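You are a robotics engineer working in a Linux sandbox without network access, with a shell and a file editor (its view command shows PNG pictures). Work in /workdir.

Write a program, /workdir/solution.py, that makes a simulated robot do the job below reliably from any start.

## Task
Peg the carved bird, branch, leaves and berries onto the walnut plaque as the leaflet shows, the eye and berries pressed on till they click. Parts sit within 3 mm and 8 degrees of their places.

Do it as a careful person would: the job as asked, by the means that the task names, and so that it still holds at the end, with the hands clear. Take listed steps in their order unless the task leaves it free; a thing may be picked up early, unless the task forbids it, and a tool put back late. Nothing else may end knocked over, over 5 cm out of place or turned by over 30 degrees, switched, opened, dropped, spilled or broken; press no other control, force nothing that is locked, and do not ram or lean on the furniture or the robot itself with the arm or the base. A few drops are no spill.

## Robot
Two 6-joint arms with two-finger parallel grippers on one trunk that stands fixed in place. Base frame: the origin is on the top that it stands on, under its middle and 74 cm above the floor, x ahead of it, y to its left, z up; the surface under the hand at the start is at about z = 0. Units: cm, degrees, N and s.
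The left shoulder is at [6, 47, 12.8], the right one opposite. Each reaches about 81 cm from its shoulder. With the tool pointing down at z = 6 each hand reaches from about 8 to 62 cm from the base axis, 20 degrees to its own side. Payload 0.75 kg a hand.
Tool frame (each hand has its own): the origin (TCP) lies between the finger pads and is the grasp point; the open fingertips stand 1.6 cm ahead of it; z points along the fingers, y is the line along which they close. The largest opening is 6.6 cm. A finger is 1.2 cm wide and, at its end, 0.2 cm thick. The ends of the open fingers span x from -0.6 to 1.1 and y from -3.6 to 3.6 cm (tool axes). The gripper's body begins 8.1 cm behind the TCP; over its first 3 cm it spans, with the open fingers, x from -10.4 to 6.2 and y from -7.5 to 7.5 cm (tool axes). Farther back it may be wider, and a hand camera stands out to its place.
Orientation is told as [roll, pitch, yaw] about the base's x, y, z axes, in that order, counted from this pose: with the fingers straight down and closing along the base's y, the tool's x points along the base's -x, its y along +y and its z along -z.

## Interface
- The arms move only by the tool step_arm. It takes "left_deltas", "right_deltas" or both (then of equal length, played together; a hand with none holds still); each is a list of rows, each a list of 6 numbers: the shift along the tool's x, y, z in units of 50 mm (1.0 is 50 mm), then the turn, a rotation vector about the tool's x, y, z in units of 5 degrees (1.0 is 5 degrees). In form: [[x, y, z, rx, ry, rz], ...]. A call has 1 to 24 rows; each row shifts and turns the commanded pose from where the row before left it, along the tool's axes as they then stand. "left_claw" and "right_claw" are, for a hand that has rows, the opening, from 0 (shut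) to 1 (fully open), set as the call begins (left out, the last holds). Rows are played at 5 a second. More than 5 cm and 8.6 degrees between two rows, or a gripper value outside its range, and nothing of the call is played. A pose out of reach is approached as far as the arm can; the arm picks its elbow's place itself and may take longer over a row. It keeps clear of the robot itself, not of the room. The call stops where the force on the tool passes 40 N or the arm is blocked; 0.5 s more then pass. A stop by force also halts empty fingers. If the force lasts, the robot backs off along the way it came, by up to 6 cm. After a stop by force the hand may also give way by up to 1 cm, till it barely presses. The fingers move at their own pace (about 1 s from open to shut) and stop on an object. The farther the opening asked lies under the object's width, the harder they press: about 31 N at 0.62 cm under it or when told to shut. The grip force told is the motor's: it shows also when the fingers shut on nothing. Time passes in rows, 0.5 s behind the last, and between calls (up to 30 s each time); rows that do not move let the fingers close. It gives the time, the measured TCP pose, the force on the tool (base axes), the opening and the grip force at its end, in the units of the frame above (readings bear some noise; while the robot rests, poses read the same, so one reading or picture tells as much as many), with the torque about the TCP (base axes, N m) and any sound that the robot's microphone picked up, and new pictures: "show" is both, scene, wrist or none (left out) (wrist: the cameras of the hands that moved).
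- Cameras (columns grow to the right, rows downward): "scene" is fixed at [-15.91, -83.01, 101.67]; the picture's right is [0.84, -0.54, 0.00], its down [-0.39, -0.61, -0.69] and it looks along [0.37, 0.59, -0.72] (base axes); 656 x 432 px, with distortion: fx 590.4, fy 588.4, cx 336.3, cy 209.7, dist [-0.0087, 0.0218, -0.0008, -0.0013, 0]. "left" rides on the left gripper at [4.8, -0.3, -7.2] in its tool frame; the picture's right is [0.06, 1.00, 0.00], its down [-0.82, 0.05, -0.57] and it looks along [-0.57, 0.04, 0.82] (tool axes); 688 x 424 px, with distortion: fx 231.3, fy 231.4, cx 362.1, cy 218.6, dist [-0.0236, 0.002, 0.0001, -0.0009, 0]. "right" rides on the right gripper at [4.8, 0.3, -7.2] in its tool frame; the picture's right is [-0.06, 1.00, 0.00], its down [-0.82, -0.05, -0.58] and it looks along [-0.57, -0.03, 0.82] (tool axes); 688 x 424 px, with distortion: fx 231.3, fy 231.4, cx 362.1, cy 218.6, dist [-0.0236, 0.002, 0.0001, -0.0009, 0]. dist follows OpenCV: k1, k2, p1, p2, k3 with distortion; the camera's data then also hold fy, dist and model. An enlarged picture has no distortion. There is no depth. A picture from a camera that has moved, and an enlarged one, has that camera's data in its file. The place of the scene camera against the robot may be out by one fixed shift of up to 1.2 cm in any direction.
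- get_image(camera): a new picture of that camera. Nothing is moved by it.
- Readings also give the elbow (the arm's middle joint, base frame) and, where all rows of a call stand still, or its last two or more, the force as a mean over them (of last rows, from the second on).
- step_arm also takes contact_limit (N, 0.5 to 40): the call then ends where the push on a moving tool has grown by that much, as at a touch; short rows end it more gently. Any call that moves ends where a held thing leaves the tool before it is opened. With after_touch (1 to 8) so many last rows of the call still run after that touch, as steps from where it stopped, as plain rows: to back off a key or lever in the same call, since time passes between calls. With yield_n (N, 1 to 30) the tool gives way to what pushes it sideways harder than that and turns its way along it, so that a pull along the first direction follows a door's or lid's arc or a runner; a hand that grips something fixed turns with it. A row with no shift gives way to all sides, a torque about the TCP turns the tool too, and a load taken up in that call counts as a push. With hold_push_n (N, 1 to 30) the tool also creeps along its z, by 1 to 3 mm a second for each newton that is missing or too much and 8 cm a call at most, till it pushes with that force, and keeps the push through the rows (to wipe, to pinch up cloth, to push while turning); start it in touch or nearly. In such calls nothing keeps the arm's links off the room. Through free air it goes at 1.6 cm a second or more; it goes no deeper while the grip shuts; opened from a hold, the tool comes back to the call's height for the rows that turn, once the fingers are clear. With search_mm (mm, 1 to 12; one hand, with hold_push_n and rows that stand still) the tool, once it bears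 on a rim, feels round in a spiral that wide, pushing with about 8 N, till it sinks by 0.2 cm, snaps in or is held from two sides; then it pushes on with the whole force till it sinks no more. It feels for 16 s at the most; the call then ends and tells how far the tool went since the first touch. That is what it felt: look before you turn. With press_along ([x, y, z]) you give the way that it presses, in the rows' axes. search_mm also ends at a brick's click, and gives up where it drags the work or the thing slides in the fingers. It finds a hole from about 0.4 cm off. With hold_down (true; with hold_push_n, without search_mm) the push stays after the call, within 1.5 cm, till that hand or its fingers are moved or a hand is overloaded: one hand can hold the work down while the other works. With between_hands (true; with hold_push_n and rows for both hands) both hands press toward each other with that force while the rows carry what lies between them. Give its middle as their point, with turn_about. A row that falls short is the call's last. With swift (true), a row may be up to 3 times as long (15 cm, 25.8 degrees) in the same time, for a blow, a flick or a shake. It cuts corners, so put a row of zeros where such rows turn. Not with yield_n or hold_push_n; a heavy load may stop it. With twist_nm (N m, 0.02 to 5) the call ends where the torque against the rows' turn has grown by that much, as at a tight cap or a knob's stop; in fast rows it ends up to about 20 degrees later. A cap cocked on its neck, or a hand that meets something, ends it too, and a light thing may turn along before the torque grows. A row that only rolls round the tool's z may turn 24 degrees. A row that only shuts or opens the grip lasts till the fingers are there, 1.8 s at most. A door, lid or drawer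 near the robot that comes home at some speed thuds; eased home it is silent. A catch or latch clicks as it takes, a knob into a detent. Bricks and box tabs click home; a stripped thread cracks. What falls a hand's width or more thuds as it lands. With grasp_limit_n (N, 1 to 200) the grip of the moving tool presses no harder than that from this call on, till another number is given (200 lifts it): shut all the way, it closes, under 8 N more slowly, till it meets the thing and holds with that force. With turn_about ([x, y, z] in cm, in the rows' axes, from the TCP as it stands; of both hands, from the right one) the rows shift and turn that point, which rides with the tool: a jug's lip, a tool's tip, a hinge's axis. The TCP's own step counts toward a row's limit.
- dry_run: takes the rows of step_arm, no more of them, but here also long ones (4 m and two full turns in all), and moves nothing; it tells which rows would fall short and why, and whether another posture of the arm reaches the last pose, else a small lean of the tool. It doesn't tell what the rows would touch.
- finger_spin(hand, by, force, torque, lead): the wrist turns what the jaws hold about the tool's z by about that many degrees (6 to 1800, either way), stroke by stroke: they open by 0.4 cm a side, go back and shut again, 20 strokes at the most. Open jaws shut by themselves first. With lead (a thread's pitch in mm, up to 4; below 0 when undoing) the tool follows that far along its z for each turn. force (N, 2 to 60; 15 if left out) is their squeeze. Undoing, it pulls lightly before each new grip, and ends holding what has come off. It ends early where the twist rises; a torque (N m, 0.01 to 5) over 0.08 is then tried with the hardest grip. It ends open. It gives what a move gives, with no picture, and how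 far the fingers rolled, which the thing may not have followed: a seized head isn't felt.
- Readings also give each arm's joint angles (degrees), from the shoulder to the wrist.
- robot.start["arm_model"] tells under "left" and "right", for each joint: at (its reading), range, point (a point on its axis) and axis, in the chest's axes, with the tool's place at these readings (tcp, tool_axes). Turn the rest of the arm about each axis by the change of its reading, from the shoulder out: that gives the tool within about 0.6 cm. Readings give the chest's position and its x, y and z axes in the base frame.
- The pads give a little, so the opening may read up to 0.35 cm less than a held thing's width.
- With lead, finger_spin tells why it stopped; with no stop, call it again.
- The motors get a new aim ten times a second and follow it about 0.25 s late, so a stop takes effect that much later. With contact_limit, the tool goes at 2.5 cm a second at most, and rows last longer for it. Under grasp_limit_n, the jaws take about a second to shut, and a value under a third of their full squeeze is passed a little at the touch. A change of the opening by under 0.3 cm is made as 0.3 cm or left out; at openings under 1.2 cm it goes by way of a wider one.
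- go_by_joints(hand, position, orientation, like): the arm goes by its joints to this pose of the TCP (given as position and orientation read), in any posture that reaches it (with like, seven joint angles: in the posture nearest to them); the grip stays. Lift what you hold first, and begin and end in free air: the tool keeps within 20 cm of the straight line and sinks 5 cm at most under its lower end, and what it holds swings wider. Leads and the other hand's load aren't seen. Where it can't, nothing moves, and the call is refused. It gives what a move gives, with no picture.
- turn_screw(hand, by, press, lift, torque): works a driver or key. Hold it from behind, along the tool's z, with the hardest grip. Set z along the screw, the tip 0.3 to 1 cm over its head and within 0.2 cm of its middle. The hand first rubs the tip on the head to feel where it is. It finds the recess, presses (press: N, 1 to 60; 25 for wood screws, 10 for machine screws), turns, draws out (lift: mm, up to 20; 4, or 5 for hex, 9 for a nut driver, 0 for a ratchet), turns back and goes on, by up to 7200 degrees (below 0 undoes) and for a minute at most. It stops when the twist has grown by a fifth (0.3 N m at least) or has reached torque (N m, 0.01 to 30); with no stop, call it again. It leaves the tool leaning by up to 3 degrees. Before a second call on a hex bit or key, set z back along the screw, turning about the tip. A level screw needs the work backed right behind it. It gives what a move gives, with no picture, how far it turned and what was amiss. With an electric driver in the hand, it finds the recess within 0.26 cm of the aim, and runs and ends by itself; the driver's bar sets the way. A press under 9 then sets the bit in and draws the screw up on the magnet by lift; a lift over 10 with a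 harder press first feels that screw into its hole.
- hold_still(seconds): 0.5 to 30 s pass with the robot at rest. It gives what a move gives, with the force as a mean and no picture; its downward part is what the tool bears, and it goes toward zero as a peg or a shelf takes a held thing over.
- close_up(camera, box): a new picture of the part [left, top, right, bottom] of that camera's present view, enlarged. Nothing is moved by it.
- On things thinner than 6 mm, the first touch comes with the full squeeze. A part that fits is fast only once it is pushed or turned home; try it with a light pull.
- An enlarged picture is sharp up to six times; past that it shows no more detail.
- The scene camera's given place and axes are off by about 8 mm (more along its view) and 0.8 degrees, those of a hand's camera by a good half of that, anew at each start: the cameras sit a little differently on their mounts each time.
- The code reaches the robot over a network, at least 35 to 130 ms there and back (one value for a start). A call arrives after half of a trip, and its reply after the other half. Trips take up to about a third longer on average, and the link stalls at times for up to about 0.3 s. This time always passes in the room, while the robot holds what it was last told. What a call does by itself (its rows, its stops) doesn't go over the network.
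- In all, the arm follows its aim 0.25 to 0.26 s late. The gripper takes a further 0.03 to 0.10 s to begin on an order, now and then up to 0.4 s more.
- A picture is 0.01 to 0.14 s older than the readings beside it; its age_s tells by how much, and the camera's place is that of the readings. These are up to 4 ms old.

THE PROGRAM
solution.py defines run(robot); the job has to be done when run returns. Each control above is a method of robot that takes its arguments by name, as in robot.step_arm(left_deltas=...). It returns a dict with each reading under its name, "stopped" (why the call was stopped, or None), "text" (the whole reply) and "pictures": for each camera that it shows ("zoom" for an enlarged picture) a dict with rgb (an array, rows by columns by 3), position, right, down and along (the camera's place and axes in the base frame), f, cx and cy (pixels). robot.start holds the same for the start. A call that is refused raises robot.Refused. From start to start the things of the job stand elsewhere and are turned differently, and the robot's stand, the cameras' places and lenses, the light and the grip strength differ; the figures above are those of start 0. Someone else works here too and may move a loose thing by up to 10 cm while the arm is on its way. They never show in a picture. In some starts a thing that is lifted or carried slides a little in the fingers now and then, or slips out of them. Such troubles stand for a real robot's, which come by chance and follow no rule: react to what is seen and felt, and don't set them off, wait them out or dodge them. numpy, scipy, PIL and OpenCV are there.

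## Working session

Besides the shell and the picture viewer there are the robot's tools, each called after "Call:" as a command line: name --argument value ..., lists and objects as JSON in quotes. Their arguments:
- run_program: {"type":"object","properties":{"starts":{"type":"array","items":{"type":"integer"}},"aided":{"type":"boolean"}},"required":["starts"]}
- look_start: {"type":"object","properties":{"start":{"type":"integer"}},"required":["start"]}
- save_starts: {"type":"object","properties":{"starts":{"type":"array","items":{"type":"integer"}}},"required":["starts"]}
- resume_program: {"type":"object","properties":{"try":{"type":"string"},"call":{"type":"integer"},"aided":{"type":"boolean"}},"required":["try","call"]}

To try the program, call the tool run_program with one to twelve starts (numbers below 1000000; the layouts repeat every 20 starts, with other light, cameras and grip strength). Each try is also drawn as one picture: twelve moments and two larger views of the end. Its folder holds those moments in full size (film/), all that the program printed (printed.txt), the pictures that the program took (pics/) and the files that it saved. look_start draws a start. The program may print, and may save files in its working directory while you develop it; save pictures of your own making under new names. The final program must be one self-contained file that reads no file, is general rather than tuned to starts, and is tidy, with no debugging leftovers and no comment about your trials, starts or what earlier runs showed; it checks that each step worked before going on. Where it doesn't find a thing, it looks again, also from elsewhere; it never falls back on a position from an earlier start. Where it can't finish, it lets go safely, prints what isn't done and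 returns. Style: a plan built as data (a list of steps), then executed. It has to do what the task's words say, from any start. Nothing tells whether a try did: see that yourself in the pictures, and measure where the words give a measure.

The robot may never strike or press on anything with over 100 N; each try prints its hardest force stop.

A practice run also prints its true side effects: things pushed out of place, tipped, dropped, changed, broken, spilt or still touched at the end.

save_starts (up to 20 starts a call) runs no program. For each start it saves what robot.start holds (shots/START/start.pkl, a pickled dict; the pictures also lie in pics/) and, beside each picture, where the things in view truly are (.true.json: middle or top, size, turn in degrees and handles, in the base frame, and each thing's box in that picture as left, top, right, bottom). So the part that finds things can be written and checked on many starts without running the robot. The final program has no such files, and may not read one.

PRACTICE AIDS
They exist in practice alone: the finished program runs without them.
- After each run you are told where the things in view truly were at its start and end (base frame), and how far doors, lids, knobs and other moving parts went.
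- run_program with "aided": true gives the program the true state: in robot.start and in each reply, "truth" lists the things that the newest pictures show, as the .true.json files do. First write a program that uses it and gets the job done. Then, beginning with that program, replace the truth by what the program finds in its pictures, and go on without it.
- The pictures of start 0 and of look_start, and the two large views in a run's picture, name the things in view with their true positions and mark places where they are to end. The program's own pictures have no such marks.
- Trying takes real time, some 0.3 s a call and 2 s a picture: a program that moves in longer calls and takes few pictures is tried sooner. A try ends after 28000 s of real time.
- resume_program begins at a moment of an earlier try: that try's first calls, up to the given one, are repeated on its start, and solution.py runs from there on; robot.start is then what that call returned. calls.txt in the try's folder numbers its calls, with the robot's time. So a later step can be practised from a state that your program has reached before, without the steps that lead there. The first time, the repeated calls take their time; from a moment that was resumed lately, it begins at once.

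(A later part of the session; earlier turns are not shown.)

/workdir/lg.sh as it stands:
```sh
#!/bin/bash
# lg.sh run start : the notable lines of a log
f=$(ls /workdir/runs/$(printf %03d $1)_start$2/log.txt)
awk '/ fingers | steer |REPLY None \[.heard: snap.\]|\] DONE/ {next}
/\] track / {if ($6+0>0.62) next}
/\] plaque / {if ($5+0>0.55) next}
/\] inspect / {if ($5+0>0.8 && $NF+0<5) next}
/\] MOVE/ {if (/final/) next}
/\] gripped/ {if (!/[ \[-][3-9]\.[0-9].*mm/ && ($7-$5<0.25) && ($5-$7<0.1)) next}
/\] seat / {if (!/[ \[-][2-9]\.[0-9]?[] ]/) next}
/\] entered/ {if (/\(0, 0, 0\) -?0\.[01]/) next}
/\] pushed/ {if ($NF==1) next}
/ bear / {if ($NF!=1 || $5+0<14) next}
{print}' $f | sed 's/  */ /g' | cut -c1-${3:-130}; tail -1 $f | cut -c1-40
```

Call:
run_program --starts '[55,58,50,51,42,47]'

```text
start 55: the program ran to its end; ended at 773 s after 729 calls; force stops 0; side effects: none; picture: runs/036_start55/film.png
truly, at the start (base frame, cm): carved branch middle [47.4, 1.0, 2.0], turned -98.0 degrees; carved bird body middle [30.2, 21.3, 2.4], turned -84.0 degrees; carved tail middle [26.4, 37.0, 1.6], turned -169.0 degrees; carved wing middle [43.1, 26.6, 1.9], turned 101.0 degrees; carved leaf middle [31.7, -28.9, 2.0], turned 69.0 degrees; carved leaf middle [22.7, -31.3, 2.0], turned -10.0 degrees; carved leaf middle [16.4, -26.8, 0.8], turned 129.0 degrees; carved leaf middle [16.6, -33.5, 0.8], turned 112.0 degrees; carved leaf middle [46.6, -22.0, 2.0], turned 10.0 degrees; eye bead middle [44.8, 16.8, 1.7], turned 155.0 degrees; wooden berry middle [47.3, -9.7, 2.0], turned -50.0 degrees; wooden berry middle [50.7, -30.0, 2.0], turned -11.0 degrees; wooden berry middle [40.8, -33.7, 2.0], turned 167.0 degrees; walnut plaque middle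 [32.7, 0.0, 2.6], turned -90.0 degrees; bird plaque project board middle [36.2, 0.0, 1.0], turned -90.0 degrees; leaflet middle [63.5, 0.0, 13.3], turned -90.0 degrees
truly, at the end (base frame, cm): carved branch middle [28.8, 5.5, 3.8], turned -90.0 degrees; carved bird body middle [35.5, 0.8, 4.2], turned -89.0 degrees; carved tail middle [28.3, -2.4, 3.8], turned -90.0 degrees; carved wing middle [34.1, -0.5, 5.3], turned -90.0 degrees; carved leaf middle [32.7, 7.9, 3.8], turned 70.0 degrees; carved leaf middle [27.7, -9.3, 3.8], turned -125.0 degrees; carved leaf middle [33.7, -9.5, 3.8], turned -80.0 degrees; carved leaf middle [38.1, -6.3, 3.8], turned -40.0 degrees; carved leaf middle [37.7, 8.3, 3.8], turned 40.0 degrees; eye bead middle [39.0, 1.7, 5.1], turned 65.0 degrees; wooden berry middle [25.9, 4.9, 3.8], turned -19.0 degrees; wooden berry middle [30.5, -5.5, 3.8], turned 39.0 degrees; wooden berry middle [33.9, -4.8, 3.8], turned -68.0 degrees; duster middle [28.5, -44.2, 1.9], its own corners [[37.2, -44.5, 0.1], [25.9, -50.6, 0.1], [28.7, -39.4, 0.1], [34.9, -42.9, 3.6]], 17% lying open; yellow plug middle [11.5, -65.3, 0.7], turned -90.0 degrees; walnut plaque middle [32.7, -0.1, 2.6], turned -90.0 degrees
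All parts are on the plaque.

start 58: the program ran to its end; ended at 1088 s after 996 calls; force stops 0; side effects: none; picture: runs/036_start58/film.png
truly, at the start (base frame, cm): carved branch middle [47.4, 2.5, 2.0], turned -75.0 degrees; carved bird body middle [24.6, 18.7, 2.4], turned -85.0 degrees; carved tail middle [24.8, 37.5, 1.5], turned 105.0 degrees; carved wing middle [41.5, 25.7, 1.9], turned -125.0 degrees; carved leaf middle [18.2, -5.9, 0.8], turned -86.0 degrees; carved leaf middle [30.2, -16.8, 2.0], turned 52.0 degrees; carved leaf middle [15.9, -15.2, 0.8], turned -97.0 degrees; carved leaf middle [31.2, -29.5, 2.0], turned -70.0 degrees; carved leaf middle [50.1, -15.2, 2.0], turned 67.0 degrees; eye bead middle [50.0, 16.7, 1.7], turned 13.0 degrees; wooden berry middle [45.4, -10.5, 2.0], turned -50.0 degrees; wooden berry middle [51.0, -28.0, 2.0], turned 134.0 degrees; wooden berry middle [48.5, -22.4, 2.0], turned 60.0 degrees; walnut plaque middle [32.7, 0.0, 2.6], turned -90.0 degrees; bird plaque project board middle [36.2, 0.0, 1.0], turned -90.0 degrees; leaflet middle [63.8, 1.6, 13.3], turned -90.0 degrees
truly, at the end (base frame, cm): carved branch middle [28.8, 5.4, 3.8], turned -90.0 degrees; carved bird body middle [35.6, 0.8, 4.2], turned -90.0 degrees; carved tail middle [28.3, -2.4, 3.8], turned -90.0 degrees; carved wing middle [34.1, -0.4, 5.3], turned -90.0 degrees; carved leaf middle [33.7, -9.6, 3.8], turned -80.0 degrees; carved leaf middle [37.7, 8.3, 3.8], turned 39.0 degrees; carved leaf middle [27.7, -9.4, 3.8], turned -125.0 degrees; carved leaf middle [32.7, 7.9, 3.8], turned 70.0 degrees; carved leaf middle [38.2, -6.3, 3.8], turned -40.0 degrees; eye bead middle [39.0, 1.6, 5.1], turned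 -132.0 degrees; wooden berry middle [33.9, -4.8, 3.8], turned 71.0 degrees; wooden berry middle [30.5, -5.5, 3.8], turned 12.0 degrees; wooden berry middle [25.9, 4.9, 3.8], turned -153.0 degrees; duster middle [28.5, -44.2, 1.9], its own corners [[37.2, -44.5, 0.1], [25.9, -50.6, 0.1], [28.7, -39.4, 0.1], [35.0, -42.8, 3.6]], 17% lying open; walnut plaque middle [32.7, -0.1, 2.6], turned -90.0 degrees; bird plaque project board middle [36.2, 0.0, 1.0], turned -90.0 degrees
All parts are on the plaque.

start 50: the program ran to its end; ended at 868 s after 837 calls; force stops 0; side effects: none; picture: runs/036_start50/film.png
truly, at the start (base frame, cm): carved branch middle [47.8, 1.9, 2.0], turned 75.0 degrees; carved bird body middle [30.2, 21.3, 2.4], turned -84.0 degrees; carved tail middle [20.5, 26.2, 2.0], turned -156.0 degrees; carved wing middle [46.1, 29.8, 1.9], turned 2.0 degrees; carved leaf middle [30.2, -21.0, 2.0], turned 139.0 degrees; carved leaf middle [20.5, -17.0, 2.0], turned 123.0 degrees; carved leaf middle [18.5, -10.3, 0.8], turned 130.0 degrees; carved leaf middle [18.7, -24.0, 0.8], turned -66.0 degrees; carved leaf middle [41.9, -19.5, 2.0], turned -30.0 degrees; eye bead middle [48.5, -7.2, 1.7], turned 41.0 degrees; wooden berry middle [46.8, -19.0, 2.0], turned -94.0 degrees; wooden berry middle [49.3, -30.7, 2.0], turned 169.0 degrees; wooden berry middle [37.6, -33.4, 2.0], turned -136.0 degrees; walnut plaque middle [32.7, 0.0, 2.6], turned -90.0 degrees; bird plaque project board middle [36.2, 0.0, 1.0], turned -90.0 degrees; duster middle [28.5, -44.2, 1.9], its own corners [[37.2, -44.5, 0.1], [25.9, -50.6, 0.1], [28.7, -39.4, 0.1], [34.9, -42.9, 3.6]], 17% lying open
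truly, at the end (base frame, cm): carved branch middle [28.8, 5.4, 3.8], turned -90.0 degrees; carved bird body middle [35.4, 0.8, 4.2], turned -90.0 degrees; carved tail middle [28.2, -2.4, 3.8], turned -90.0 degrees; carved wing middle [34.0, -0.4, 5.3], turned -90.0 degrees; carved leaf middle [32.7, 7.9, 3.8], turned 70.0 degrees; carved leaf middle [33.7, -9.6, 3.8], turned -80.0 degrees; carved leaf middle [38.1, -6.3, 3.8], turned -39.0 degrees; carved leaf middle [27.6, -9.3, 3.8], turned -125.0 degrees; carved leaf middle [37.6, 8.3, 3.8], turned 40.0 degrees; eye bead middle [38.9, 1.6, 5.1], turned 59.0 degrees; wooden berry middle [25.8, 4.9, 3.8], turned 68.0 degrees; wooden berry middle [30.5, -5.5, 3.8], turned -123.0 degrees; wooden berry middle [33.8, -4.8, 3.8], turned -20.0 degrees; duster middle [28.5, -44.2, 1.9], its own corners [[37.2, -44.5, 0.1], [25.9, -50.6, 0.1], [28.7, -39.4, 0.1], [34.9, -42.9, 3.6]], 17% lying open; yellow plug middle [11.5, -65.3, 0.7], turned -90.0 degrees; walnut plaque middle [32.6, -0.1, 2.6], turned -90.0 degrees
All parts are on the plaque.

start 51: the program ran to its end; ended at 931 s after 869 calls; force stops 0; side effects: none; picture: runs/036_start51/film.png
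truly, at the start (base frame, cm): carved branch middle [47.6, 18.6, 2.0], turned 78.0 degrees; carved bird body middle [15.6, 8.2, 1.2], turned 99.0 degrees; carved tail middle [23.7, 29.3, 2.0], turned -46.0 degrees; carved wing middle [47.6, 29.9, 1.9], turned -54.0 degrees; carved leaf middle [18.3, -7.8, 0.8], turned -84.0 degrees; carved leaf middle [30.2, -30.1, 2.0], turned -12.0 degrees; carved leaf middle [16.6, -31.2, 0.8], turned -154.0 degrees; carved leaf middle [18.5, -19.8, 0.8], turned -67.0 degrees; carved leaf middle [32.5, -19.2, 2.0], turned -85.0 degrees; eye bead middle [50.6, 1.3, 1.7], turned -67.0 degrees; wooden berry middle [49.6, -18.9, 2.0], turned 177.0 degrees; wooden berry middle [43.5, -35.8, 2.0], turned 79.0 degrees; wooden berry middle [39.8, -24.6, 2.0], turned -37.0 degrees; walnut plaque middle [32.7, 0.0, 2.6], turned -90.0 degrees; bird plaque project board middle [36.2, 0.0, 1.0], turned -90.0 degrees; leaflet middle [63.6, 1.6, 13.3], turned -90.0 degrees
truly, at the end (base frame, cm): carved branch middle [28.9, 5.5, 3.8], turned -89.0 degrees; carved bird body middle [35.6, 1.0, 4.2], turned -89.0 degrees; carved tail middle [28.3, -2.3, 3.8], turned -90.0 degrees; carved wing middle [34.2, -0.3, 5.3], turned -90.0 degrees; carved leaf middle [33.8, -9.4, 3.8], turned -80.0 degrees; carved leaf middle [37.7, 8.5, 3.8], turned 40.0 degrees; carved leaf middle [38.2, -6.1, 3.8], turned -41.0 degrees; carved leaf middle [27.8, -9.2, 3.8], turned -125.0 degrees; carved leaf middle [32.8, 8.1, 3.8], turned 71.0 degrees; eye bead middle [39.0, 1.8, 5.1], turned -24.0 degrees; wooden berry middle [34.0, -4.6, 3.8], turned 171.0 degrees; wooden berry middle [30.6, -5.4, 3.8], turned 119.0 degrees; wooden berry middle [25.9, 5.0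, 3.8], turned 172.0 degrees; duster middle [28.5, -44.2, 1.9], its own corners [[37.2, -44.5, 0.1], [25.9, -50.6, 0.1], [28.7, -39.4, 0.1], [34.9, -42.9, 3.6]], 17% lying open; yellow plug middle [11.5, -65.3, 0.7], turned -90.0 degrees; walnut plaque middle [32.8, 0.1, 2.6], turned -90.0 degrees
All parts are on the plaque.

start 42: the program ran to its end; ended at 879 s after 789 calls; force stops 0; side effects: none; picture: runs/036_start42/film.png
truly, at the start (base frame, cm): carved branch middle [49.3, 17.9, 2.0], turned 76.0 degrees; carved bird body middle [14.8, 5.6, 1.2], turned 94.0 degrees; carved tail middle [25.9, 29.4, 2.0], turned -44.0 degrees; carved wing middle [51.1, 28.4, 1.9], turned 67.0 degrees; carved leaf middle [15.8, -16.6, 0.8], turned 129.0 degrees; carved leaf middle [25.1, -22.9, 2.0], turned 105.0 degrees; carved leaf middle [16.5, -6.0, 0.8], turned -72.0 degrees; carved leaf middle [26.7, -30.3, 2.0], turned -85.0 degrees; carved leaf middle [49.2, -6.8, 2.0], turned 8.0 degrees; eye bead middle [39.6, 15.7, 1.7], turned -104.0 degrees; wooden berry middle [50.7, -17.2, 2.0], turned -101.0 degrees; wooden berry middle [41.6, -29.5, 2.0], turned -164.0 degrees; wooden berry middle [48.0, -31.2, 2.0], turned -54.0 degrees; walnut plaque middle [32.7, 0.0, 2.6], turned -90.0 degrees; bird plaque project board middle [36.2, 0.0, 1.0], turned -90.0 degrees; leaflet middle [63.5, 0.0, 13.3], turned -90.0 degrees
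truly, at the end (base frame, cm): carved branch middle [28.7, 5.5, 3.8], turned -90.0 degrees; carved bird body middle [35.4, 0.9, 4.2], turned -89.0 degrees; carved tail middle [28.2, -2.4, 3.8], turned -90.0 degrees; carved wing middle [34.0, -0.4, 5.3], turned -89.0 degrees; carved leaf middle [27.6, -9.3, 3.8], turned -125.0 degrees; carved leaf middle [38.0, -6.3, 3.8], turned -40.0 degrees; carved leaf middle [33.6, -9.5, 3.8], turned -80.0 degrees; carved leaf middle [32.6, 8.0, 3.8], turned 70.0 degrees; carved leaf middle [37.6, 8.4, 3.8], turned 40.0 degrees; eye bead middle [38.9, 1.7, 5.1], turned -50.0 degrees; wooden berry middle [30.4, -5.4, 3.8], turned 2.0 degrees; wooden berry middle [25.8, 5.0, 3.8], turned 45.0 degrees; wooden berry middle [33.8, -4.7, 3.8], turned 65.0 degrees; duster middle [28.5, -44.2, 1.9], its own corners [[37.2, -44.5, 0.1], [25.9, -50.6, 0.1], [28.7, -39.4, 0.1], [35.0, -42.8, 3.6]], 17% lying open; walnut plaque middle [32.6, 0.0, 2.6], turned -90.0 degrees; bird plaque project board middle [36.2, 0.0, 1.0], turned -90.0 degrees
All parts are on the plaque.

start 47: the program ran to its end; ended at 912 s after 852 calls; force stops 0; side effects: none; picture: runs/036_start47/film.png
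truly, at the start (base frame, cm): carved branch middle [48.1, 3.6, 2.0], turned -120.0 degrees; carved bird body middle [15.7, 3.5, 1.7], turned -149.0 degrees; carved tail middle [25.8, 33.6, 2.0], turned 4.0 degrees; carved wing middle [37.6, 25.7, 1.9], turned 8.0 degrees; carved leaf middle [15.0, -28.8, 0.8], turned 132.0 degrees; carved leaf middle [23.0, -29.7, 2.0], turned -121.0 degrees; carved leaf middle [28.7, -22.1, 2.0], turned -27.0 degrees; carved leaf middle [20.9, -17.1, 2.0], turned 132.0 degrees; carved leaf middle [37.7, -20.5, 2.0], turned -85.0 degrees; eye bead middle [50.7, 17.3, 1.7], turned -13.0 degrees; wooden berry middle [48.1, -15.7, 2.0], turned 150.0 degrees; wooden berry middle [56.6, -27.2, 0.8], turned -68.0 degrees; wooden berry middle [50.3, -34.9, 2.0], turned -172.0 degrees; walnut plaque middle [32.7, 0.0, 2.6], turned -90.0 degrees; bird plaque project board middle [36.2, 0.0, 1.0], turned -90.0 degrees; leaflet middle [63.5, 0.0, 13.3], turned -90.0 degrees
truly, at the end (base frame, cm): carved branch middle [28.9, 5.5, 3.8], turned -90.0 degrees; carved bird body middle [35.6, 0.9, 4.2], turned -89.0 degrees; carved tail middle [28.4, -2.3, 3.8], turned -89.0 degrees; carved wing middle [34.1, -0.4, 5.3], turned -89.0 degrees; carved leaf middle [33.8, -9.4, 3.8], turned -79.0 degrees; carved leaf middle [37.8, 8.5, 3.8], turned 40.0 degrees; carved leaf middle [32.8, 8.1, 3.8], turned 70.0 degrees; carved leaf middle [27.8, -9.2, 3.8], turned -125.0 degrees; carved leaf middle [38.2, -6.1, 3.8], turned -40.0 degrees; eye bead middle [39.0, 1.8, 5.1], turned -119.0 degrees; wooden berry middle [25.9, 5.0, 3.8], turned -82.0 degrees; wooden berry middle [34.0, -4.7, 3.8], turned -139.0 degrees; wooden berry middle [30.6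, -5.4, 3.8], turned -29.0 degrees; duster middle [28.5, -44.2, 1.9], its own corners [[37.2, -44.5, 0.1], [25.9, -50.6, 0.1], [28.7, -39.4, 0.1], [34.9, -42.8, 3.7]], 17% lying open; walnut plaque middle [32.8, 0.0, 2.6], turned -90.0 degrees; bird plaque project board middle [36.2, 0.0, 1.0], turned -90.0 degrees
All parts are on the plaque.
```

```bash
cd /workdir && for s in 55 58 50 51 42 47; do echo "=== $s"; ./lg.sh 36 $s 125 | grep -v "\] survey\|calib\|\] seat .*\[.\{1,5\} .\{1,5\} .\{1,5\} " | head -40; done
```

```text
=== 55
[106 s35 150s] inspect 0.8 tail at [26.6 37.4 1.6] yaw 121 tilt 27
[108 s36 152s] inspect 0.82 tail at [26.6 37.5 1.7] yaw 121 tilt 29
[180 s46 227s] gripped 4.95 of 5.07 [-0.5 -1.2 1.7]mm [-0. -0. 0.6]deg
[497 s103 546s] entered leaf 4 (0, 0, 0) 0.84 [-0.6 -0.6 -8.4] [ 1.4 0.2 14.1]
[730 s155 770s] seat leaf 5 [-0.4  0.5  
=== 58
[107 s35 155s] inspect 0.85 tail at [24.9 37. 1.5] yaw 30 tilt 20
[152 s41 199s] entered tail (0, 0, 0) 0.85 [-1. 1.7 -8.5] [-6.9 14.6 10. ]
[205 s47 250s] gripped 4.95 of 5.07 [ 0.4 -0.7 -0.1]mm [-0.2 -0.4 -0.1]deg
[274 s64 315s] MOVE eye 3.07 left eye at [44.6 20.6 1.7] yaw 0 tilt 0 [-1.2 0. 21.1]mm [ 0. 150. 0.]deg 2.2
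[298 s67 341s] set down 0.05 [-10.8 10.5 8.6]
[477 s99 530s] entered leaf 3 (0, 0, 0) 0.23 [ 4.2 -3.4 -2.3] [-1.9 -7.8 12.8]
[483 s101 535s] track leaf 0.43 [ 1.9 -0.3 5.9]mm [ -1.6 -13.6 -0.6]deg
[485 s102 538s] inspect 0.8 leaf at [37.8 -6.5 4.6] yaw -41 tilt 20
[530 s111 579s] MOVE leaf 4 0.0 right leaf at [ 27.1 -21.9 2. ] yaw 0 tilt 0 [ 0. 3.6 19. ]mm [ 127.3 -127.3 -0. ]deg 6.11
[542 s112 593s] gripped 4.8 of 4.91 [0.4 0.9 1.9]mm [0.3 0.2 0.4]deg
[551 s114 604s] set down -0.02 [ 1.1 0.4 12.5]
[594 s124 648s] inspect 1.19 leaf at [ 15.7 -15.5 0.7] yaw -97 tilt 180
[594 s124 648s] MOVE leaf 5 2.64 right leaf at [ 27.5 -22.5 2.3] yaw -150 tilt 100 [ 0. -11.1 -5.6]mm [-31.3 31.3 86. ]deg 6.
[607 s125 665s] gripped 4.8 of 4.91 [ 0.5 0.7 -0.2]mm [0.7 0.5 0.2]deg
[618 s127 679s] set down -0.09 [-0.4 7.3 10.9]
[624 s128 687s] inspect 0.89 leaf at [ 27.3 -22.7 2.3] yaw -149 tilt 89
[624 s128 687s] MOVE leaf 5 6.83 right leaf at [ 27. -21.9 2.1] yaw 120 tilt 10 [ -1.8 -12.5 12.7]mm [-105.2 -91.5 -49.1]deg 
[640 s129 708s] gripped 4.8 of 4.86 [ 0.9 -1.9 1.3]mm [-0.4 -0.3 0.4]deg
[649 s131 721s] set down 0.27 [ 5.9 6. 10.6]
[811 s157 890s] track berry 0.54 [-0.8 -0.1 0. ]mm [ 0. -0. 0.]deg
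[811 s157 890s] slid? 0.89 [-0.1 -0.2 -8.8]mm [ 0.5 16.1 -1.6]deg
[832 s161 910s] entered berry 3 (0, 0, 0) -0.41 [ 0.5 -1.5 4.1] [ -7.2 -12.3 10.1]
[840 s163 917s] track berry 0.33 [-10.1 -1.8 0.2]mm [ 0. -0. -0.2]deg
[842 s164 920s] inspect 0.82 berry at [30.5 -4.6 3.6] yaw 170 tilt 90
[842 s164 920s] MOVE berry 3 2.98 right berry at [ 29.6 -22.7 2. ] yaw 0 tilt 90 [ 0. 10.5 -0. ]mm [ 54.3 -54.3 77.6]deg 2.8
[866 s167 952s] set down -0.07 [ 4.5 7.4 11. ]
[872 s168 958s] inspect 0.78 berry at [ 29.7 -22.7 1.9] yaw 1 tilt 89
[874 s169 960s] inspect 0.75 berry at [ 29.7 -22.7 1.7] yaw -0 tilt 88
[874 s169 960s] MOVE berry 3 2.65 right berry at [ 29.6 -21.8 2.1] yaw -150 tilt 10 [ 0. 13.8 14.1]mm [ 97.5 -97.5 45.5]deg 2
[898 s172 990s] set down -0.13 [-0.7 -2. 9.8]
[920 s176 1017s] track berry 0.55 [ 0. 0. -0.]mm [-0.1 -0. -0.8]deg
[920 s176 1017s] slid? 0.83 [ 4.7 0.4 -0.3]mm [ 2.4 -37.9 -0.4]deg
[921 s177 1017s] SETBACK the part has slid too far in the fingers
[929 s178 1026s] set down -0.23 [2.3 2.9 6.4]
[997 s203 1084s] seat leaf 5 [ 0.1  0.4 
=== 50
[157 s41 193s] entered tail (0, 0, 0) 0.29 [ 0.2 -0.6 -2.9] [ 6.2 -11.7 17.6]
[160 s42 196s] track tail 0.62 [0.3 0.3 4. ]mm [ 0. 12. -0.9]deg
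[160 s42 196s] slid? 0.6 [0.3 0. 3.9]mm [-1.5 11.9 -0.7]deg
[202 s47 234s] gripped 4.96 of 5.07 [-0.6 0. 0.9]mm [-0.3 0.4 -0.6]deg
[372 s77 395s] entered leaf 1 (0, 0, 0) -0.26 [0.8 0.6 2.6] [ -7. -11.3 9.8]
[527 s107 550s] MOVE leaf 5 2.95 right leaf at [ 27.6 -24.1 2. ] yaw 0 tilt 0 [-4.6 -1.3 23.2]mm [-63.5 153.3 8.4]deg 4.2
[542 s108 565s] gripped 2.7 of 3.0 [ 0.8 -0.8 1.6]mm [ 0.4 -0.1 0.4]deg
[544 s109 567s] track leaf 0.17 [ 2. -2.5 -0.1]mm [-1. -1. 5.1]deg
[544 s109 567s] slid? 0.41 [-1.8 -1.8 -1.6]mm [-5.1 12. 11.6]deg
[546 s110 572s] track leaf 0.17 [ 2. -2.4 -0.1]mm [-1. -1. 5.3]deg
[546 s110 572s] slid? 0.44 [-1.9 -2. -1.4]mm [-4.3 12.3 11. ]deg
[547 s110 574s] set down 1.25 [-1.7 -0.5 11.6]
[568 s112 596s] gripped 1.85 of 2.14 [-0.5 -0.5 -0.1]mm [0.1 0.5 0.2]deg
[590 s117 619s] REPLY stopped in row 1 (right hand): the held thing left the tool; the commanded pose is now the measured one
[590 s117 619s] STOP [] [ 62. 5. 127. -10. 18. -164.] [[62.0, 5.0, 127.0, -10.0, 18.0, -165.0]]
[595 s119 623s] track leaf 0.01 [ 0.7 0.3 -2.8]mm [ 0. -0. -0.1]deg
[597 s120 625s] MOVE leaf 5 1.02 right leaf at [ 30.1 -21.5 2. ] yaw 0 tilt 0 [ 3.6 -2. 20.7]mm [-168.8 45.2 22.2]deg 3.72
[612 s121 644s] gripped 2.19 of 2.52 [0.2 1.3 0.6]mm [ 0. 0.3 -0.6]deg
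[614 s122 646s] track leaf 0.57 [-1.9 1.3 -0.7]mm [ -3.2 1.9 -14.4]deg
[614 s122 646s] slid? 0.76 [-1.4 1.4 -0.4]mm [ -0.4 0.6 -15. ]deg
[616 s123 651s] track leaf 0.6 [-0.1 0. 0. ]mm [-0. -0. -0.2]deg
[616 s123 651s] slid? 0.94 [0.5 0.2 0.4]mm [ 3.3 -1.6 -1. ]deg
[623 s123 658s] set down -0.19 [ 3.7 2.4 10.6]
[758 s146 793s] entered berry 2 (0, 0, 0) 0.23 [ 0.6 0.6 -2.3] [2.3 4.2 6.2]
[805 s153 839s] entered berry 3 (0, 0, 0) 0.29 [ 1.4 1.8 -2.9] [2.7 5.9 8.2]
[838 s171 863s] seat leaf 5 [ 0.1 -0.2  
=== 51
[60 s26 104s] tight route -1.92
[136 s38 184s] track tail 0.59 [-0.1 0.2 0. ]mm [0.1 0. 0.8]deg
[136 s38 184s] slid? 0.76 [0.3 0.7 0.8]mm [3.2 7. 0.3]deg
[139 s40 186s] track tail 0.47 [-0.4 -0.2 -0.1]mm [-0.1 1.6 -0.6]deg
[139 s40 186s] slid? 0.51 [0.3 0.3 0.4]mm [ 1.9 7.4 -0.4]deg
[174 s45 221s] gripped 4.92 of 5.05 [0.6 0.8 0.9]mm [ 0.5 0.1 -0.1]deg
[313 s70 352s] track eye 0.55 [-0. 0.9 0.7]mm [-0. 0. 0.]deg
[331 s71 370s] bear 20 [38.42 2.17 5.61] [ 4.6 -5.5 26.5] 1
[331 s71 370s] pressed 0.01 [ 4.6 -5.5 26.5] 180.0
[469 s99 518s] MOVE leaf 4 0.0 right leaf at [ 26.9 -21.2 2. ] yaw 0 tilt 0 [ 0. 3.6 19. ]mm [ 127.3 -127.3 -0. ]deg 6.11
[482 s100 537s] gripped 4.83 of 4.91 [-0.5 0.8 1.4]mm [ 0.7 -0.2 0.3]deg
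[492 s102 548s] set down -0.02 [ 1.3 2.1 15.1]
[542 s112 596s] MOVE leaf 5 3.04 right leaf at [ 26.9 -21.2 2. ] yaw 0 tilt 0 [-4.8 -1.1 20.7]mm [-63.5 153.3 8.4]deg 4.16
[557 s113 612s] gripped 2.58 of 2.96 [1. 0.1 2.2]mm [ 0.3 -0.5 1. ]deg
[559 s114 614s] track leaf 0.14 [ 1.1 -0.8 0.1]mm [ 0.2 0.2 -0.9]deg
[559 s114 614s] slid? 0.45 [-7.5 -2.4 -2.4]mm [-22.6 21.8 8. ]deg
[561 s115 618s] track leaf 0.28 [ 0.6 -0.2 -2.5]mm [-4.8 5.3 -0.8]deg
[561 s115 618s] slid? 0.38 [-0.2 -0.6 -1.8]mm [-7.6 9.2 5.3]deg
[565 s115 623s] set down 0.12 [-0.7 1.8 12.1]
[711 s138 768s] REPLY None ['heard: pop'] 
[732 s141 789s] pressed 0.06 [ -7.9 -12. 12.7] 180.0
[791 s168 855s] inspect 0.23 berry at [31.6 -5.4 3.9] yaw -66 tilt 87
[794 s169 862s] inspect 0.05 berry at [26. 6.8 3.8] yaw 148 tilt 88
[796 s170 866s] inspect 0.28 berry at [35. 0.3 5.5] yaw -139 tilt 85
[798 s171 867s] inspect 0.23 berry at [34.9 0.3 5.2] yaw -138 tilt 100
[870 s196 927s] seat leaf 5 [-0.5  0.2  
=== 42
[136 s38 187s] track tail 0.58 [-0. 0. -0.]mm [0. 0. 0.1]deg
[136 s38 187s] slid? 0.81 [0.5 1.1 0.3]mm [5.3 5.7 0.4]deg
[181 s45 231s] gripped 4.93 of 5.07 [-0.9 -0. 0.6]mm [-0.2 0. -0.2]deg
[334 s71 380s] bear 17 [39.22 1.77 5.55] [ 3.8 -5.2 23.2] 1
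[334 s71 380s] pressed -0.05 [ 3.8 -5.2 23.2] 180.0
[481 s99 540s] inspect 1.2 leaf at [16.7 -6.1 0.7] yaw -72 tilt 180
[481 s99 540s] MOVE leaf 4 2.71 right leaf at [ 26.4 -21.5 2.3] yaw 90 tilt 100 [ 0. -5.4 -9.7]mm [-27.4 -27.4 -86.9]deg 6.11
[494 s100 560s] gripped 4.79 of 4.91 [ 1.5 -0.3 2.1]mm [-0.3 -0.3 0.1]deg
[502 s102 572s] set down 0.4 [ 3.7 -0.2 11.4]
[508 s103 579s] inspect 0.83 leaf at [ 26.4 -21.1 2.3] yaw 91 tilt 89
[508 s103 579s] MOVE leaf 4 5.09 right leaf at [ 27.1 -21.5 2. ] yaw -150 tilt 0 [-0.6 -9.2 21. ]mm [-96.8 103.8 40.1]deg 6.1
[511 s104 586s] MOVE leaf 4 9.92 right leaf at [ 27.1 -21.5 2. ] yaw -150 tilt 0 [ -2.1 -10.1 15.8]mm [-116. -93.9 -42.2]deg 
[525 s105 604s] gripped 4.72 of 4.8 [1.4 1.1 1.5]mm [ 0.1 -0.2 0.1]deg
[527 s106 606s] track leaf 0.44 [ 0.2 -0.2 -0.1]mm [ 0.1 0.6 -0.7]deg
[527 s106 606s] slid? 0.67 [2. 2.5 4.6]mm [ 21.4 -19.4 1.2]deg
[529 s107 612s] slid? 0.95 [-2.8 -4.3 -3. ]mm [-23.6 14.3 -1.6]deg
[534 s107 617s] set down -0.11 [0.5 0.9 8.7]
[749 s146 840s] entered berry 3 (0, 0, 0) 0.44 [-0.5 -1.4 -4.4] [ 2.9 9.5 14.3]
[770 s156 854s] track leaf 0.0 [-0. -0. 0.]mm [0. 0. 0.]deg
[786 s166 869s] track leaf 0.0 [-0. -0. -0.]mm [0. 0. 0.]deg
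=== 47
[165 s44 211s] inspect 0.99 body at [15.1 3.9 1.1] yaw 142 tilt 9
[179 s45 227s] gripped 4.89 of 5.04 [ 0.3 -0.8 0. ]mm [ 0.1 -1. 0.2]deg
[181 s46 229s] tight route -73.67
[210 s50 254s] entered body (0, 0, 0) 0.4 [-0.5 0.5 -4. ] [-7.5 8.8 12.8]
[290 s65 330s] track eye 0.6 [ 0.3 0.2 -0.8]mm [-0. -0. -0.3]deg
[358 s73 396s] pressed 0.01 [ 4.8 -6.8 32.6] 180.0
[383 s76 418s] bear 17 [38.38 1.85 5.58] [-10.5 14.6 15.4] 1
[383 s76 418s] pressed -0.02 [-10.5 14.6 15.4] 180.0
[660 s129 704s] inspect 0.83 berry at [ 56.1 -27.3 0.9] yaw -69 tilt 90
[660 s129 704s] MOVE berry 2 2.25 right berry at [ 44.2 -26.7 2.1] yaw 60 tilt 10 [ 0. 14.4 12.9]mm [ 94.2 -94.2 49. ]deg 2.8
[687 s132 738s] set down 0.1 [-8.9 -7.4 10.8]
[760 s143 819s] track berry 0.62 [-0. 0.1 0. ]mm [0.1 0. 0.5]deg
[760 s143 819s] slid? 0.87 [ 0.2 0.2 -6.1]mm [ 0.3 15.3 0.5]deg
[761 s144 819s] SETBACK the part has slid too far in the fingers
[769 s145 828s] set down -0.23 [1.6 0.3 7. ]
[833 s162 886s] track leaf 0.0 [ 0. -0. 0.]mm [0. 0. 0.]deg
[849 s172 901s] track leaf 0.0 [-0. -0. -0.]mm [0. 0. 0.]deg
```

```bash
cd /workdir && grep -c "tight route" runs/03[3-6]_start*/log.txt | grep -v ":0"; grep -h -B2 -A1 "tight route" runs/03[3-6]_start*/log.txt | grep -v "fingers\|steer" | sed 's/  */ /g' | cut -c1-150 | head -70
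```

```text
runs/033_start14/log.txt:1
runs/034_start4/log.txt:1
runs/035_start27/log.txt:1
runs/035_start31/log.txt:1
runs/036_start47/log.txt:1
runs/036_start51/log.txt:1
[412 s86 481s] inspect 0.98 leaf at [ 47.9 -13.2 2.1] yaw -103 tilt 0
[412 s86 481s] MOVE leaf 1 1.29 right leaf at [ 46.4 -14.3 2. ] yaw 0 tilt 0 [-0. -3.6 19. ]mm [127.3 127.3 0. ]deg 6.11
[412 s86 481s] tight route 1.44
[414 s87 489s] track leaf 0.86 [ 1.5 -0.2 -0.5]mm [-0. 0. 0.]deg
--
[555 s113 591s] gripped 2.18 of 2.18 [ 0.3 -0.3 -0.4]mm [-0.5 0.2 -0.1]deg
[557 s114 593s] track leaf 0.94 [0.5 0.1 0.1]mm [ 0. 0. -0.3]deg
[557 s114 593s] tight route -60.49
[560 s115 602s] track leaf 0.88 [-0. 0. 0.]mm [-0. -0. -0.]deg
--
[197 s47 236s] gripped 4.89 of 5.04 [-0.3 -0.2 0.5]mm [-0. -0.7 0.2]deg
[199 s48 238s] track body 0.91 [ 0.1 -0. -0.3]mm [ 0. -0. -0.1]deg
[199 s48 238s] tight route -73.67
[201 s49 242s] track body 0.93 [ 0. 0. -0.]mm [ 0. 0. -0.]deg
--
[438 s98 485s] seat leaf 3 [-0.4 -0.2 1.1 -0. -0. -0.5]
[438 s98 485s] DONE leaf 3
[438 s98 485s] tight route -64.26
[440 s99 490s] inspect 1.0 leaf at [17.8 -7.7 0.6] yaw -84 tilt 0
--
[179 s45 227s] gripped 4.89 of 5.04 [ 0.3 -0.8 0. ]mm [ 0.1 -1. 0.2]deg
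[181 s46 229s] track body 0.9 [ 0.2 -0. 0.1]mm [0. 0.1 0. ]deg
[181 s46 229s] tight route -73.67
[183 s47 232s] track body 0.93 [0. 0. 0.]mm [ 0. 0. -0.1]deg
--
[60 s26 104s] inspect 0.81 branch at [47. 18.9 2.1] yaw 86 tilt 0
[60 s26 104s] MOVE branch 0.38 left final [-5.8 -0.3 19.1]mm [179.3 -0. 15.7]deg 2.93
[60 s26 104s] tight route -1.92
[63 s27 112s] track branch 0.99 [ 1. 0.5 -0.3]mm [ 0. -0. 0.1]deg
```

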